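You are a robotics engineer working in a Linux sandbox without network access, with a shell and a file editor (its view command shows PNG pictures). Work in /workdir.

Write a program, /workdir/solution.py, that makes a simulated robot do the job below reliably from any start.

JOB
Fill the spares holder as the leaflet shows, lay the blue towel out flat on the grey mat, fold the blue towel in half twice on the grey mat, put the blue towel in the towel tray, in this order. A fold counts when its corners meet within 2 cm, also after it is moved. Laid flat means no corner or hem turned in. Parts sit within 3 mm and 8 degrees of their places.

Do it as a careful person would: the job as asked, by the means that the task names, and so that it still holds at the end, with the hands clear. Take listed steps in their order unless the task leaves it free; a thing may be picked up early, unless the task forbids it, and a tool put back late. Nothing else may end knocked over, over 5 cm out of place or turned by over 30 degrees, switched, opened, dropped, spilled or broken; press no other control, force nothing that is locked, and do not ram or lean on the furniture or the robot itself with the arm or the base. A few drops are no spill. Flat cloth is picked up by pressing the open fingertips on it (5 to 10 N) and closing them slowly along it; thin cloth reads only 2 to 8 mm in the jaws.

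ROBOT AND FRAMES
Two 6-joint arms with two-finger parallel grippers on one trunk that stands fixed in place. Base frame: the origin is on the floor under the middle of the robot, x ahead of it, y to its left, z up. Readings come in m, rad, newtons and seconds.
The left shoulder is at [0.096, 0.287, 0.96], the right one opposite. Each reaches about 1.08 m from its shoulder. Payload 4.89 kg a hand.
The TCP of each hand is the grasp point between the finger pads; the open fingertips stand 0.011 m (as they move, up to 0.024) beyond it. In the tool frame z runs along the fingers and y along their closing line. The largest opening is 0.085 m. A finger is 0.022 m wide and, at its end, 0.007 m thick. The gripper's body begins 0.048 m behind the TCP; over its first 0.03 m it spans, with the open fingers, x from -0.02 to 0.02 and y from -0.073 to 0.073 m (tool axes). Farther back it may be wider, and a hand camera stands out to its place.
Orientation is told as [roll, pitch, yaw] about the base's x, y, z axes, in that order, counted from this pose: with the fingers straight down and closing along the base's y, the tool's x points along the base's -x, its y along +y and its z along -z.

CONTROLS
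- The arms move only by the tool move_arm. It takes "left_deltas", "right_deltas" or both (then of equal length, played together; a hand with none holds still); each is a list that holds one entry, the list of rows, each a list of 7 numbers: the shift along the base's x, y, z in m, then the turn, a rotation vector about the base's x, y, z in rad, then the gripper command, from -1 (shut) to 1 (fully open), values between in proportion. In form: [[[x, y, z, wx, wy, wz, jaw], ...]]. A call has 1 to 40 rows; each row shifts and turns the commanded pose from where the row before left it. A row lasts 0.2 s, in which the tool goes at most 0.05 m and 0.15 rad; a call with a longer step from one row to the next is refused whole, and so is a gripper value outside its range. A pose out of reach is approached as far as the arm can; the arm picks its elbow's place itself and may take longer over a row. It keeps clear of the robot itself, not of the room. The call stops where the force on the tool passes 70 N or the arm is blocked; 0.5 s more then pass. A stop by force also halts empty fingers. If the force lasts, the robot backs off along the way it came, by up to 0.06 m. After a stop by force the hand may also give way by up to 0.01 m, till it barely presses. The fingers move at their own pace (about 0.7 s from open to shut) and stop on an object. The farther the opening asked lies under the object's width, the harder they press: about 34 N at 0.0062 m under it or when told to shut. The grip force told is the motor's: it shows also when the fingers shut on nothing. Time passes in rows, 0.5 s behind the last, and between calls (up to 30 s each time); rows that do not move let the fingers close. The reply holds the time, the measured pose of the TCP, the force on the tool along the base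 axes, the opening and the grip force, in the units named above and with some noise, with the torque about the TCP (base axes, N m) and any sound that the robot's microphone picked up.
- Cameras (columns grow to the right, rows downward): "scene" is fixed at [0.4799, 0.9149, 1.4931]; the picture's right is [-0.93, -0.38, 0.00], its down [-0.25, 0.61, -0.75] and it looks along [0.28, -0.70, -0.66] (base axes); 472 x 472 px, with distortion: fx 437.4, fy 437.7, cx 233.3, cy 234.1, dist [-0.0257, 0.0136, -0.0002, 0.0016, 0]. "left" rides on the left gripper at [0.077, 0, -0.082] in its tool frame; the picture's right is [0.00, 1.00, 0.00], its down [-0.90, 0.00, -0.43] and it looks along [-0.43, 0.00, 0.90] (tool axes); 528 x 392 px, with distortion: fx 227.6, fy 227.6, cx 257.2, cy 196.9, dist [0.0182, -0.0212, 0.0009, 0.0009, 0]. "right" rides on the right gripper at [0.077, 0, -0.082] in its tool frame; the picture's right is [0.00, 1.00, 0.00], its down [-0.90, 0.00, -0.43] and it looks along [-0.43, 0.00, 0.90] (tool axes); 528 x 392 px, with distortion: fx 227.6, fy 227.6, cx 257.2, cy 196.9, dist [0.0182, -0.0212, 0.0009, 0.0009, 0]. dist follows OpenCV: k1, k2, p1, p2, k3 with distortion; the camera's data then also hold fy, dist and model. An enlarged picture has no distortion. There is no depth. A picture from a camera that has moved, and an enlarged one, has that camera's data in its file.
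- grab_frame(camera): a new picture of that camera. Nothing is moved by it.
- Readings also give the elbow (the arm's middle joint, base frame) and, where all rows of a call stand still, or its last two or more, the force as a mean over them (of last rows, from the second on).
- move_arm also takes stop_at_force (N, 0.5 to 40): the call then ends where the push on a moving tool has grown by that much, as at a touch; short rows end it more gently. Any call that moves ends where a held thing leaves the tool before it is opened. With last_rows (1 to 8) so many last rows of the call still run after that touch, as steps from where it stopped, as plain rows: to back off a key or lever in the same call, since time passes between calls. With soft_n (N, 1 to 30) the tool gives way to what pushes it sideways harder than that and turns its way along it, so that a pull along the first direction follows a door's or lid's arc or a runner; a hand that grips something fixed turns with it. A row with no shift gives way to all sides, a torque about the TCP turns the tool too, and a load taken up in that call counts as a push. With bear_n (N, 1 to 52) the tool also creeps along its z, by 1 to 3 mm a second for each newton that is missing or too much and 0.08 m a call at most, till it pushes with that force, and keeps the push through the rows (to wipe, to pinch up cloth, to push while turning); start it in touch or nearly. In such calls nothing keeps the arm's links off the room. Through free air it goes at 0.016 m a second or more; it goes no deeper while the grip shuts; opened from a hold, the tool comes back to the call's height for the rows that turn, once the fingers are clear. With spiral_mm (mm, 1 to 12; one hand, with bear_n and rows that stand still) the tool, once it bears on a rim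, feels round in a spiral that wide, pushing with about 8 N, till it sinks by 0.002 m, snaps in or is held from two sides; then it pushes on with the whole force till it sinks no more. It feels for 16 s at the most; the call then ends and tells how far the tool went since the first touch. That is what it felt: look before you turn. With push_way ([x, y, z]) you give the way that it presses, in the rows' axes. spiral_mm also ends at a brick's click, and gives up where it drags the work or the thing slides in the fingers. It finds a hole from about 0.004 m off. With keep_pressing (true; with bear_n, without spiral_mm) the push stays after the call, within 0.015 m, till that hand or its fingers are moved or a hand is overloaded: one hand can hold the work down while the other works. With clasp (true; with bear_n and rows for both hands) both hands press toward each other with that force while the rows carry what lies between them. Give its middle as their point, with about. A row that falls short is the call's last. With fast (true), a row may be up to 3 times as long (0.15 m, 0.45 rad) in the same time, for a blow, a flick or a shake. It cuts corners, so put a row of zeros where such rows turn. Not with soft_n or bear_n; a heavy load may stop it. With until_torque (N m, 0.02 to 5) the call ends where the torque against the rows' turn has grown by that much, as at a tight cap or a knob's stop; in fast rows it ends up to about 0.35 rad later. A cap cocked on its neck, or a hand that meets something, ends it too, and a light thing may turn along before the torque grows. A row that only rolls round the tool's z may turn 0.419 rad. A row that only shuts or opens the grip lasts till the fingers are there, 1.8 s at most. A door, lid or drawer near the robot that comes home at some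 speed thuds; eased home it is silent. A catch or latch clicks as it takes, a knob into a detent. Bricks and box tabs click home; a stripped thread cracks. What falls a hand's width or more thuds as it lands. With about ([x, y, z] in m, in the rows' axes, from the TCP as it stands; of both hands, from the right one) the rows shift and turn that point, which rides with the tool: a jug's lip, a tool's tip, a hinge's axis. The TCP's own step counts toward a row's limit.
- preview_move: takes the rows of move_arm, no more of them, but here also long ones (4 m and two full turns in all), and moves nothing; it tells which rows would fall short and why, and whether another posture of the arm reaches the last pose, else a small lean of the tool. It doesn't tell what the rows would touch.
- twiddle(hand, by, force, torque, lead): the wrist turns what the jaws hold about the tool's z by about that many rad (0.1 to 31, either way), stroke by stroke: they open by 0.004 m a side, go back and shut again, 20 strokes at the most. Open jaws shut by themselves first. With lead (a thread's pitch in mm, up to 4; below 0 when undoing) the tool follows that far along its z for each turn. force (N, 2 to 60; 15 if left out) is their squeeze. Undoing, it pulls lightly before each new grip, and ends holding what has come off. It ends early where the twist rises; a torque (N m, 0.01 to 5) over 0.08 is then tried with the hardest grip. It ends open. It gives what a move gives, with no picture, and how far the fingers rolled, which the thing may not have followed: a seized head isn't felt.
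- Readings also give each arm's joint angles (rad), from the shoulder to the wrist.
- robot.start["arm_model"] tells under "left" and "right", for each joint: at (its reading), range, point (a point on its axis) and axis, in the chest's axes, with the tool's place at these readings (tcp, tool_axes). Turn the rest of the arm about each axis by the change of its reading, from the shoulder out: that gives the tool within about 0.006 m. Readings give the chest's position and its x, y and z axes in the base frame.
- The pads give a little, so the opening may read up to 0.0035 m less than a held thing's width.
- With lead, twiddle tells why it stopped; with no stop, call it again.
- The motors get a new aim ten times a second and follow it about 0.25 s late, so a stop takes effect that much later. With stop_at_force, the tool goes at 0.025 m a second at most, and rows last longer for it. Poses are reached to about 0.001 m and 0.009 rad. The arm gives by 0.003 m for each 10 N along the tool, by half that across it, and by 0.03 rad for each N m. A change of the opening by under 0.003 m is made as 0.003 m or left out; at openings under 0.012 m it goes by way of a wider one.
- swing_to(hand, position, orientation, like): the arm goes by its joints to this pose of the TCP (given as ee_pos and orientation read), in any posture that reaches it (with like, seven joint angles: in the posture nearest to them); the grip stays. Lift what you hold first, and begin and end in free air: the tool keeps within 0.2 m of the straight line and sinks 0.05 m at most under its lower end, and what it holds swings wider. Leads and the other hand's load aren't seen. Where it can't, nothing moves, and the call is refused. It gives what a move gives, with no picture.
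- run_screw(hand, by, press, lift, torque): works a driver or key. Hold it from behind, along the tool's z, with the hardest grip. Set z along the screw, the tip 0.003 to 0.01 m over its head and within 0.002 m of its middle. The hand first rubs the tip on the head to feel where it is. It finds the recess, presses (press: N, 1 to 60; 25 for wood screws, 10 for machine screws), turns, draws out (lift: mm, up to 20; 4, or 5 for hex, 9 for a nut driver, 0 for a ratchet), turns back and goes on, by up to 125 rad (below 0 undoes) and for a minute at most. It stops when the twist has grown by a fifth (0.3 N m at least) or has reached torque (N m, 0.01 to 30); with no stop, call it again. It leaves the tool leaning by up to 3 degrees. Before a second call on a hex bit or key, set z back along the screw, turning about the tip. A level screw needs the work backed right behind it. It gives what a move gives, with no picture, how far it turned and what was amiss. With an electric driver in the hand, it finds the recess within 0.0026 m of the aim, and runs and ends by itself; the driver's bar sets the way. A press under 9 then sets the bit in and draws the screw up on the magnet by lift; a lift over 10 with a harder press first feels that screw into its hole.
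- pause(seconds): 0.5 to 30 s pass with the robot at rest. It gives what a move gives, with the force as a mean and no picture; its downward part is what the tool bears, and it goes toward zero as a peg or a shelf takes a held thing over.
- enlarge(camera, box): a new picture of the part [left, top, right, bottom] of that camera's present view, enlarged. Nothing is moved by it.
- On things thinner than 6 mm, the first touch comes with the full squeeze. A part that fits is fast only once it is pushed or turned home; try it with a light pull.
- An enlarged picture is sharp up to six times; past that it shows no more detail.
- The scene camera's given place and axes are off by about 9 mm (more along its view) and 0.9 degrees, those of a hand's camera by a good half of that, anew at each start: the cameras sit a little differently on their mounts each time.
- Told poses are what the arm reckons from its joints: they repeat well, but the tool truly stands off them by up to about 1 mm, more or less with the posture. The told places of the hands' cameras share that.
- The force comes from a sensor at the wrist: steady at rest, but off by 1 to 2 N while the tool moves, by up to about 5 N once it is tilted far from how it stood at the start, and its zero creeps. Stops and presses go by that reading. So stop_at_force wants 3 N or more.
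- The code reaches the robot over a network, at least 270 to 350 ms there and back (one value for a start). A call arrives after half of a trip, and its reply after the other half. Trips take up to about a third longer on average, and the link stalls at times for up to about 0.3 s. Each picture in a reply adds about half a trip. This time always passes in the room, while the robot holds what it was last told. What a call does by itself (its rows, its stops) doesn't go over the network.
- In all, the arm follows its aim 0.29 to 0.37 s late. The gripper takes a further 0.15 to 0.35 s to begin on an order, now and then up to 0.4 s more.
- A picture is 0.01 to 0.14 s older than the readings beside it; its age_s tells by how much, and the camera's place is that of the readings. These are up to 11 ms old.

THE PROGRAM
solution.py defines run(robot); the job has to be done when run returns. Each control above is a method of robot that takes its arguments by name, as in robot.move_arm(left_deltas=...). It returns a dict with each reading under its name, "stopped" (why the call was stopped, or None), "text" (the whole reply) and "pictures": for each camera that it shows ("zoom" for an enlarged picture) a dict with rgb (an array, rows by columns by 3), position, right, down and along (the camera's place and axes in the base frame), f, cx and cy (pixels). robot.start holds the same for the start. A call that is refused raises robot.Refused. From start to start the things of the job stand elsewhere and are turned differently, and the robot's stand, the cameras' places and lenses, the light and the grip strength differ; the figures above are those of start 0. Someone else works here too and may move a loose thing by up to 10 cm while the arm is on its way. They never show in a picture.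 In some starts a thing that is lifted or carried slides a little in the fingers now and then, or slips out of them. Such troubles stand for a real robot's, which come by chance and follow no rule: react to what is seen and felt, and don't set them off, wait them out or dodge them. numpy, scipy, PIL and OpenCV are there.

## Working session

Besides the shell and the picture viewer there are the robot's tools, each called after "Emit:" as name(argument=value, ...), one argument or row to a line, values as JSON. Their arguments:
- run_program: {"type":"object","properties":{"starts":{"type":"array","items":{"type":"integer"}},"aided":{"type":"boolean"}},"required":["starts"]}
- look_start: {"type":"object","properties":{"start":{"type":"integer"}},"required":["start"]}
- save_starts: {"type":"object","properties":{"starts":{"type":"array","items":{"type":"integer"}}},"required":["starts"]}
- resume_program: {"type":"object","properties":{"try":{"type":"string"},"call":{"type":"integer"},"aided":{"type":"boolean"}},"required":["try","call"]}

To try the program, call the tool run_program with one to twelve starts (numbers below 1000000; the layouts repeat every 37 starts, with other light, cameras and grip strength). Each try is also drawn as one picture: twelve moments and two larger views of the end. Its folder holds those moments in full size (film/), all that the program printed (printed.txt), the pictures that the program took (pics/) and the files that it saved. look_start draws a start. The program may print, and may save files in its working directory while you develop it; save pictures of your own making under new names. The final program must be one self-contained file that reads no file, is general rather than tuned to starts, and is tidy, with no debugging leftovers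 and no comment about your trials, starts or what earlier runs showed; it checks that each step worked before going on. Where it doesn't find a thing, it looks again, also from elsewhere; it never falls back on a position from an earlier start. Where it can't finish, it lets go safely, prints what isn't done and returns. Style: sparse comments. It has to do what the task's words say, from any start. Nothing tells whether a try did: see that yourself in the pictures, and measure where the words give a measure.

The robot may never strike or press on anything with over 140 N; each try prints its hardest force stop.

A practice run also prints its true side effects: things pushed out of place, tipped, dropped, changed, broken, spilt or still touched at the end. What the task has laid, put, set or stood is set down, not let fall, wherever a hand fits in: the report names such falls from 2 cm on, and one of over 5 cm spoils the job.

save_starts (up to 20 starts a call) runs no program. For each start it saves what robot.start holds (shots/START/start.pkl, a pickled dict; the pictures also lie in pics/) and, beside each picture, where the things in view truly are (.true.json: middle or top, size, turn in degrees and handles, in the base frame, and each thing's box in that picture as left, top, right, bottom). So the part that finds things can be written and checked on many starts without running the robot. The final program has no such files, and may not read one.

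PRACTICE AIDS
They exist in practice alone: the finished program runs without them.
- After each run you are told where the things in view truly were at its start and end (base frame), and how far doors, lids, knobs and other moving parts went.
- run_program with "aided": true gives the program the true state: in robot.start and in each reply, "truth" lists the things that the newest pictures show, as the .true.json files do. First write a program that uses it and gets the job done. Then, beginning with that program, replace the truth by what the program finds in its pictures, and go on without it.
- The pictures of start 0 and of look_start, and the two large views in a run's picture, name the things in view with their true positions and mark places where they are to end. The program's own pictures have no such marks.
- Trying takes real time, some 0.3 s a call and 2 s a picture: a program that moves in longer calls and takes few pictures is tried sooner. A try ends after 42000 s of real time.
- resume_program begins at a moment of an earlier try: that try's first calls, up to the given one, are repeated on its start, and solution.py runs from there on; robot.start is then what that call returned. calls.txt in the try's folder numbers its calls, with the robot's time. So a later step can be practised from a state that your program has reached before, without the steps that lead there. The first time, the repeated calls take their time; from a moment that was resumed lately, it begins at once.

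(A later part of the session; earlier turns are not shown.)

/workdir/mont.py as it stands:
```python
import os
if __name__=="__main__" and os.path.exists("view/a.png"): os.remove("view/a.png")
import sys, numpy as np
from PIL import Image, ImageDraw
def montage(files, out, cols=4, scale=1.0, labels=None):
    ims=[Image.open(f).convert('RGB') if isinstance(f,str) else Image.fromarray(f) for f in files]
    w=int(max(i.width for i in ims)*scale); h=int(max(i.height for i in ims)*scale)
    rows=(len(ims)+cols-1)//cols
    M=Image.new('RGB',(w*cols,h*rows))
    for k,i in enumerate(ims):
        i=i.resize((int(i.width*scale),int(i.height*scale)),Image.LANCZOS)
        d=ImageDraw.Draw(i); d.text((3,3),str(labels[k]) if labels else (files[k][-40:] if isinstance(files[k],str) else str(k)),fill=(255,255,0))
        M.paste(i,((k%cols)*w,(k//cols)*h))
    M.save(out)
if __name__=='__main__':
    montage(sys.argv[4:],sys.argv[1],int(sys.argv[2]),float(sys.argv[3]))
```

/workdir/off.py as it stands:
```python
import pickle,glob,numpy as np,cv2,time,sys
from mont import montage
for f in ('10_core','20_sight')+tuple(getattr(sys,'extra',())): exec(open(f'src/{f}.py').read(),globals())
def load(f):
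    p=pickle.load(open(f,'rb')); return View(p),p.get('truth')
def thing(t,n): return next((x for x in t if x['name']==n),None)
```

View /workdir/view/b.png

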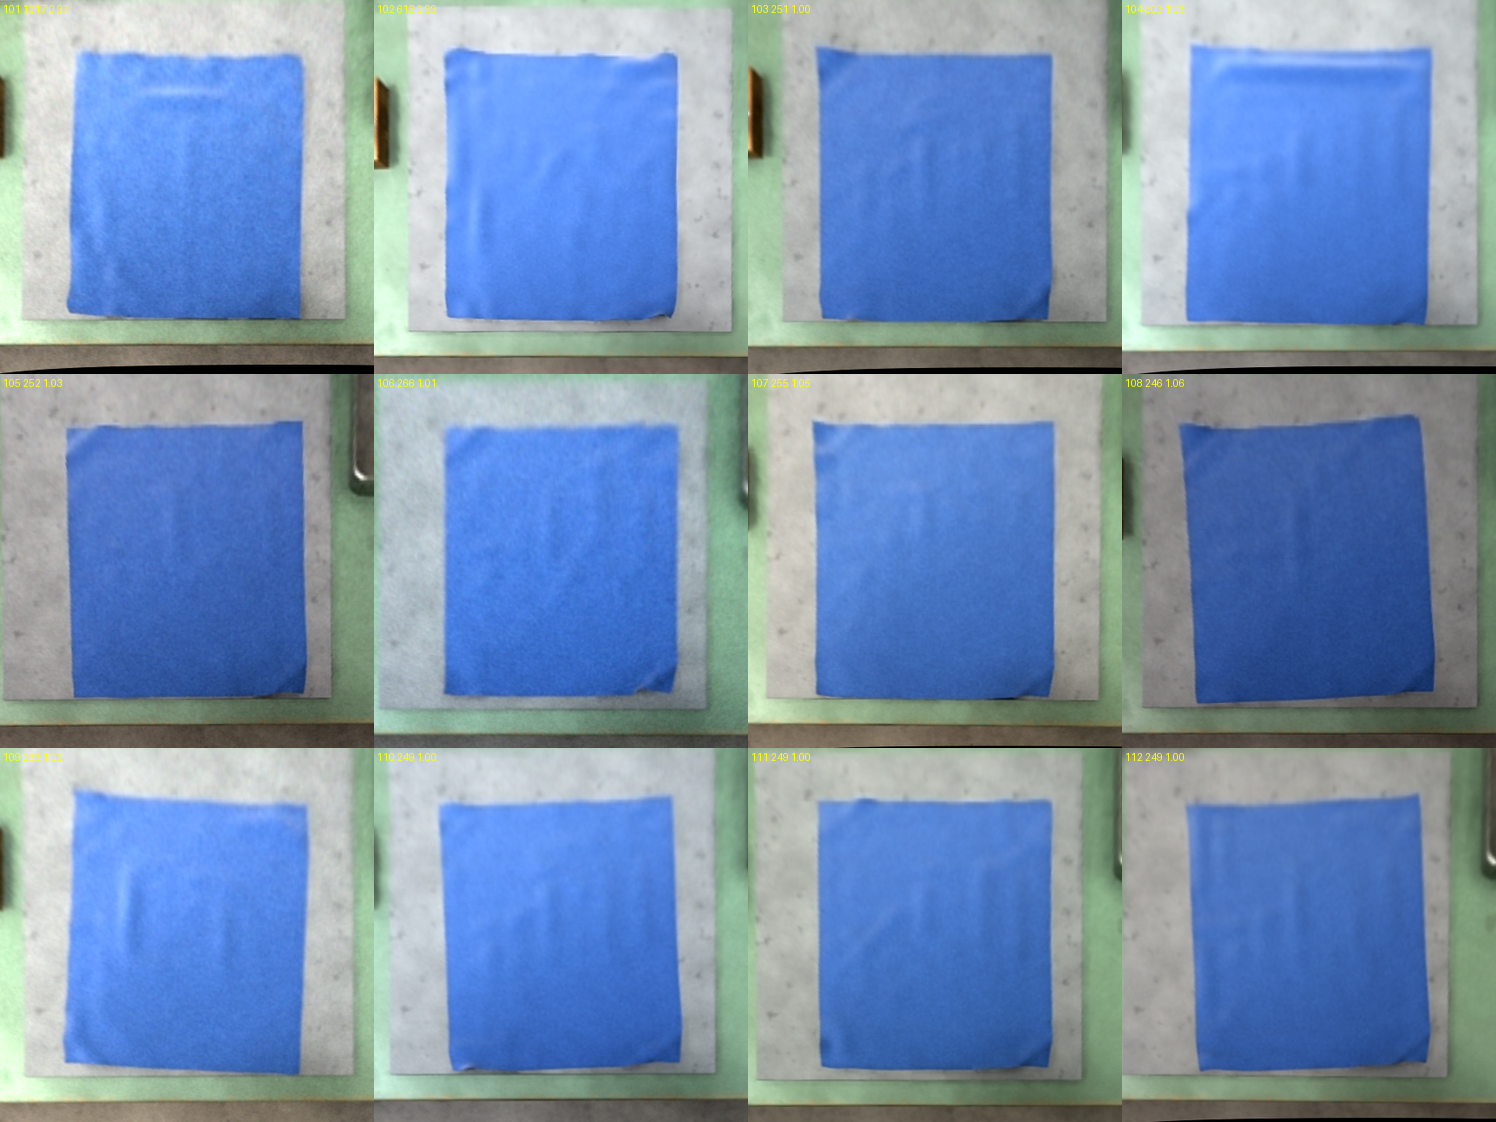

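```bash
cd /workdir && cat > t_tmp.py <<'E'
from off import *
import os
ims=[];names=[]
for s in range(101,113):
    f=max(glob.glob(f'runs/046_start{s}/pics/*_right.png'),key=lambda f:int(os.path.basename(f).split('_')[0]))
    ims.append(cv2.imread(f)[...,::-1].copy()); names.append(str(s))
montage(ims,'view/a.png',4,0.72,names)
E
python3 t_tmp.py; sed -n 1,23p solution.py; grep -n -i -E "truth|open\(|imwrite|imread|pickle|np\.load|np\.save|sleep|debug" solution.py; grep -n "#" solution.py; grep -n "print(" solution.py
```

```text
"""Fills the spares holder, lays the blue towel flat, folds it twice and puts it in the tray."""

import contextlib
import itertools
from collections import namedtuple

import cv2
import numpy as np
from scipy import ndimage
from scipy.optimize import least_squares
from scipy.spatial.transform import Rotation

STEPS = ["fill the spares holder", "lay the towel out flat", "fold the towel in half twice", "put the towel in the tray"]
HANDS = ("left", "right")
SIDE = {"left": 1.0, "right": -1.0}
OTHER = {"left": "right", "right": "left"}
TOOL_DOWN = np.diag([-1.0, 1.0, -1.0])
UP = np.array([0.0, 0.0, 1.0])
FULL_OPEN = 0.085
CAMERA_PLACE = np.array([0.077, 0, -0.082])
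CAMERA_AXES = np.array([[0, 1, 0], [-0.903, 0, -0.43], [-0.43, 0, 0.903]])


483:# log(red / green), log(blue / green) and log(brightness), all against the grey mat: means, then spreads
496:# steps: (radius, from, to, material) up the axis; grip: (height of the fingertips, width there)
503:# the leaflet's plan, in its order: the part, and its hole from the holder's middle (back, left)
938:                print(f"Looking at the parts again, because {trouble}.")
1284:        print(f"Starting over, because {trouble}.")
1682:        print(f"Stopping, because {trouble}.")
1684:    print(f"Not done: {'; '.join(undone)}." if undone else "The job is done.")
```

View /workdir/view/a.png

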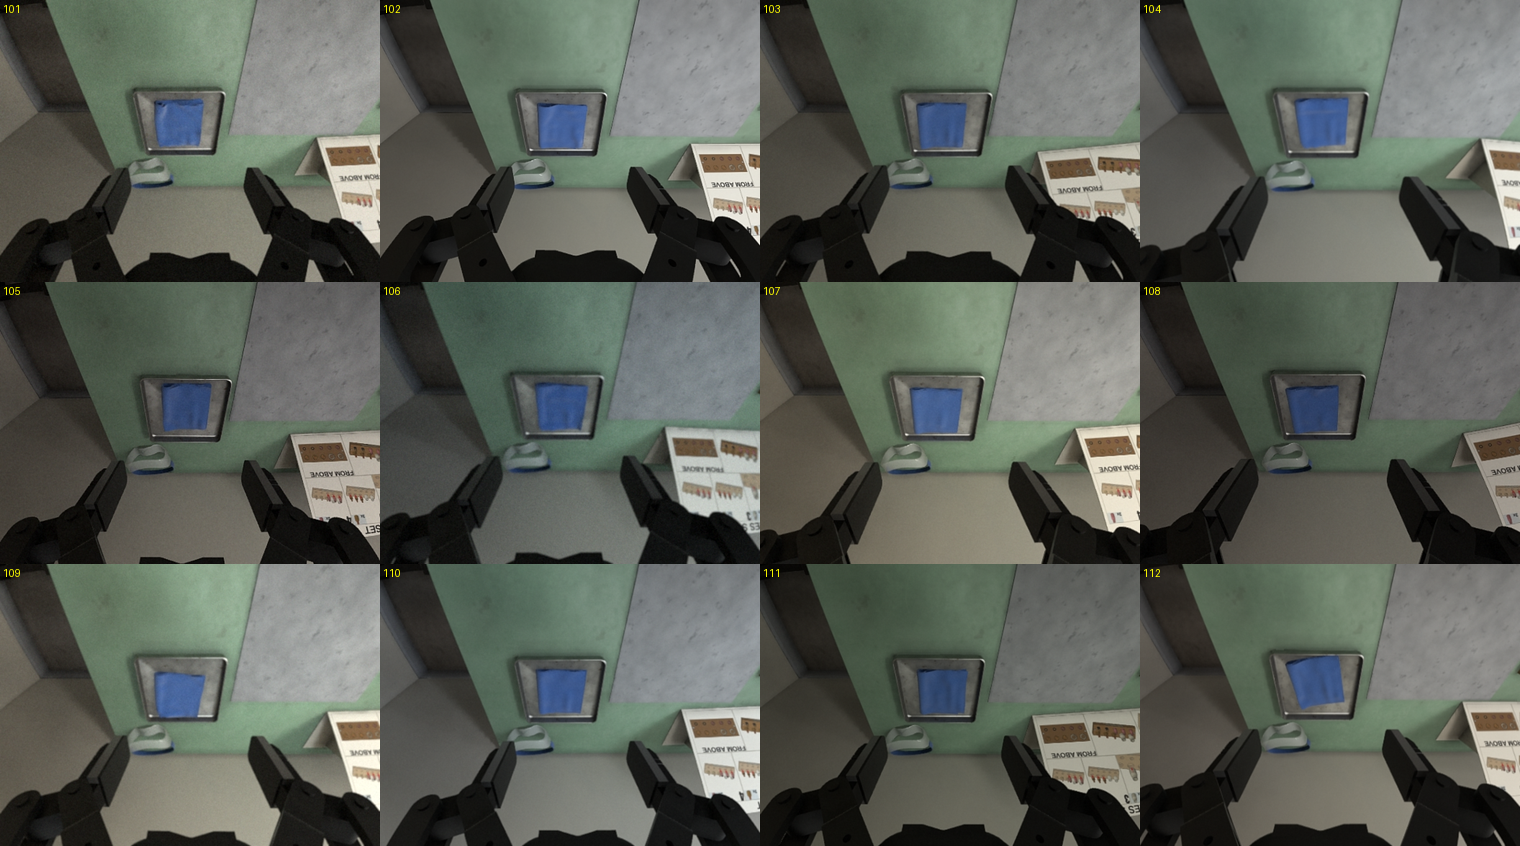

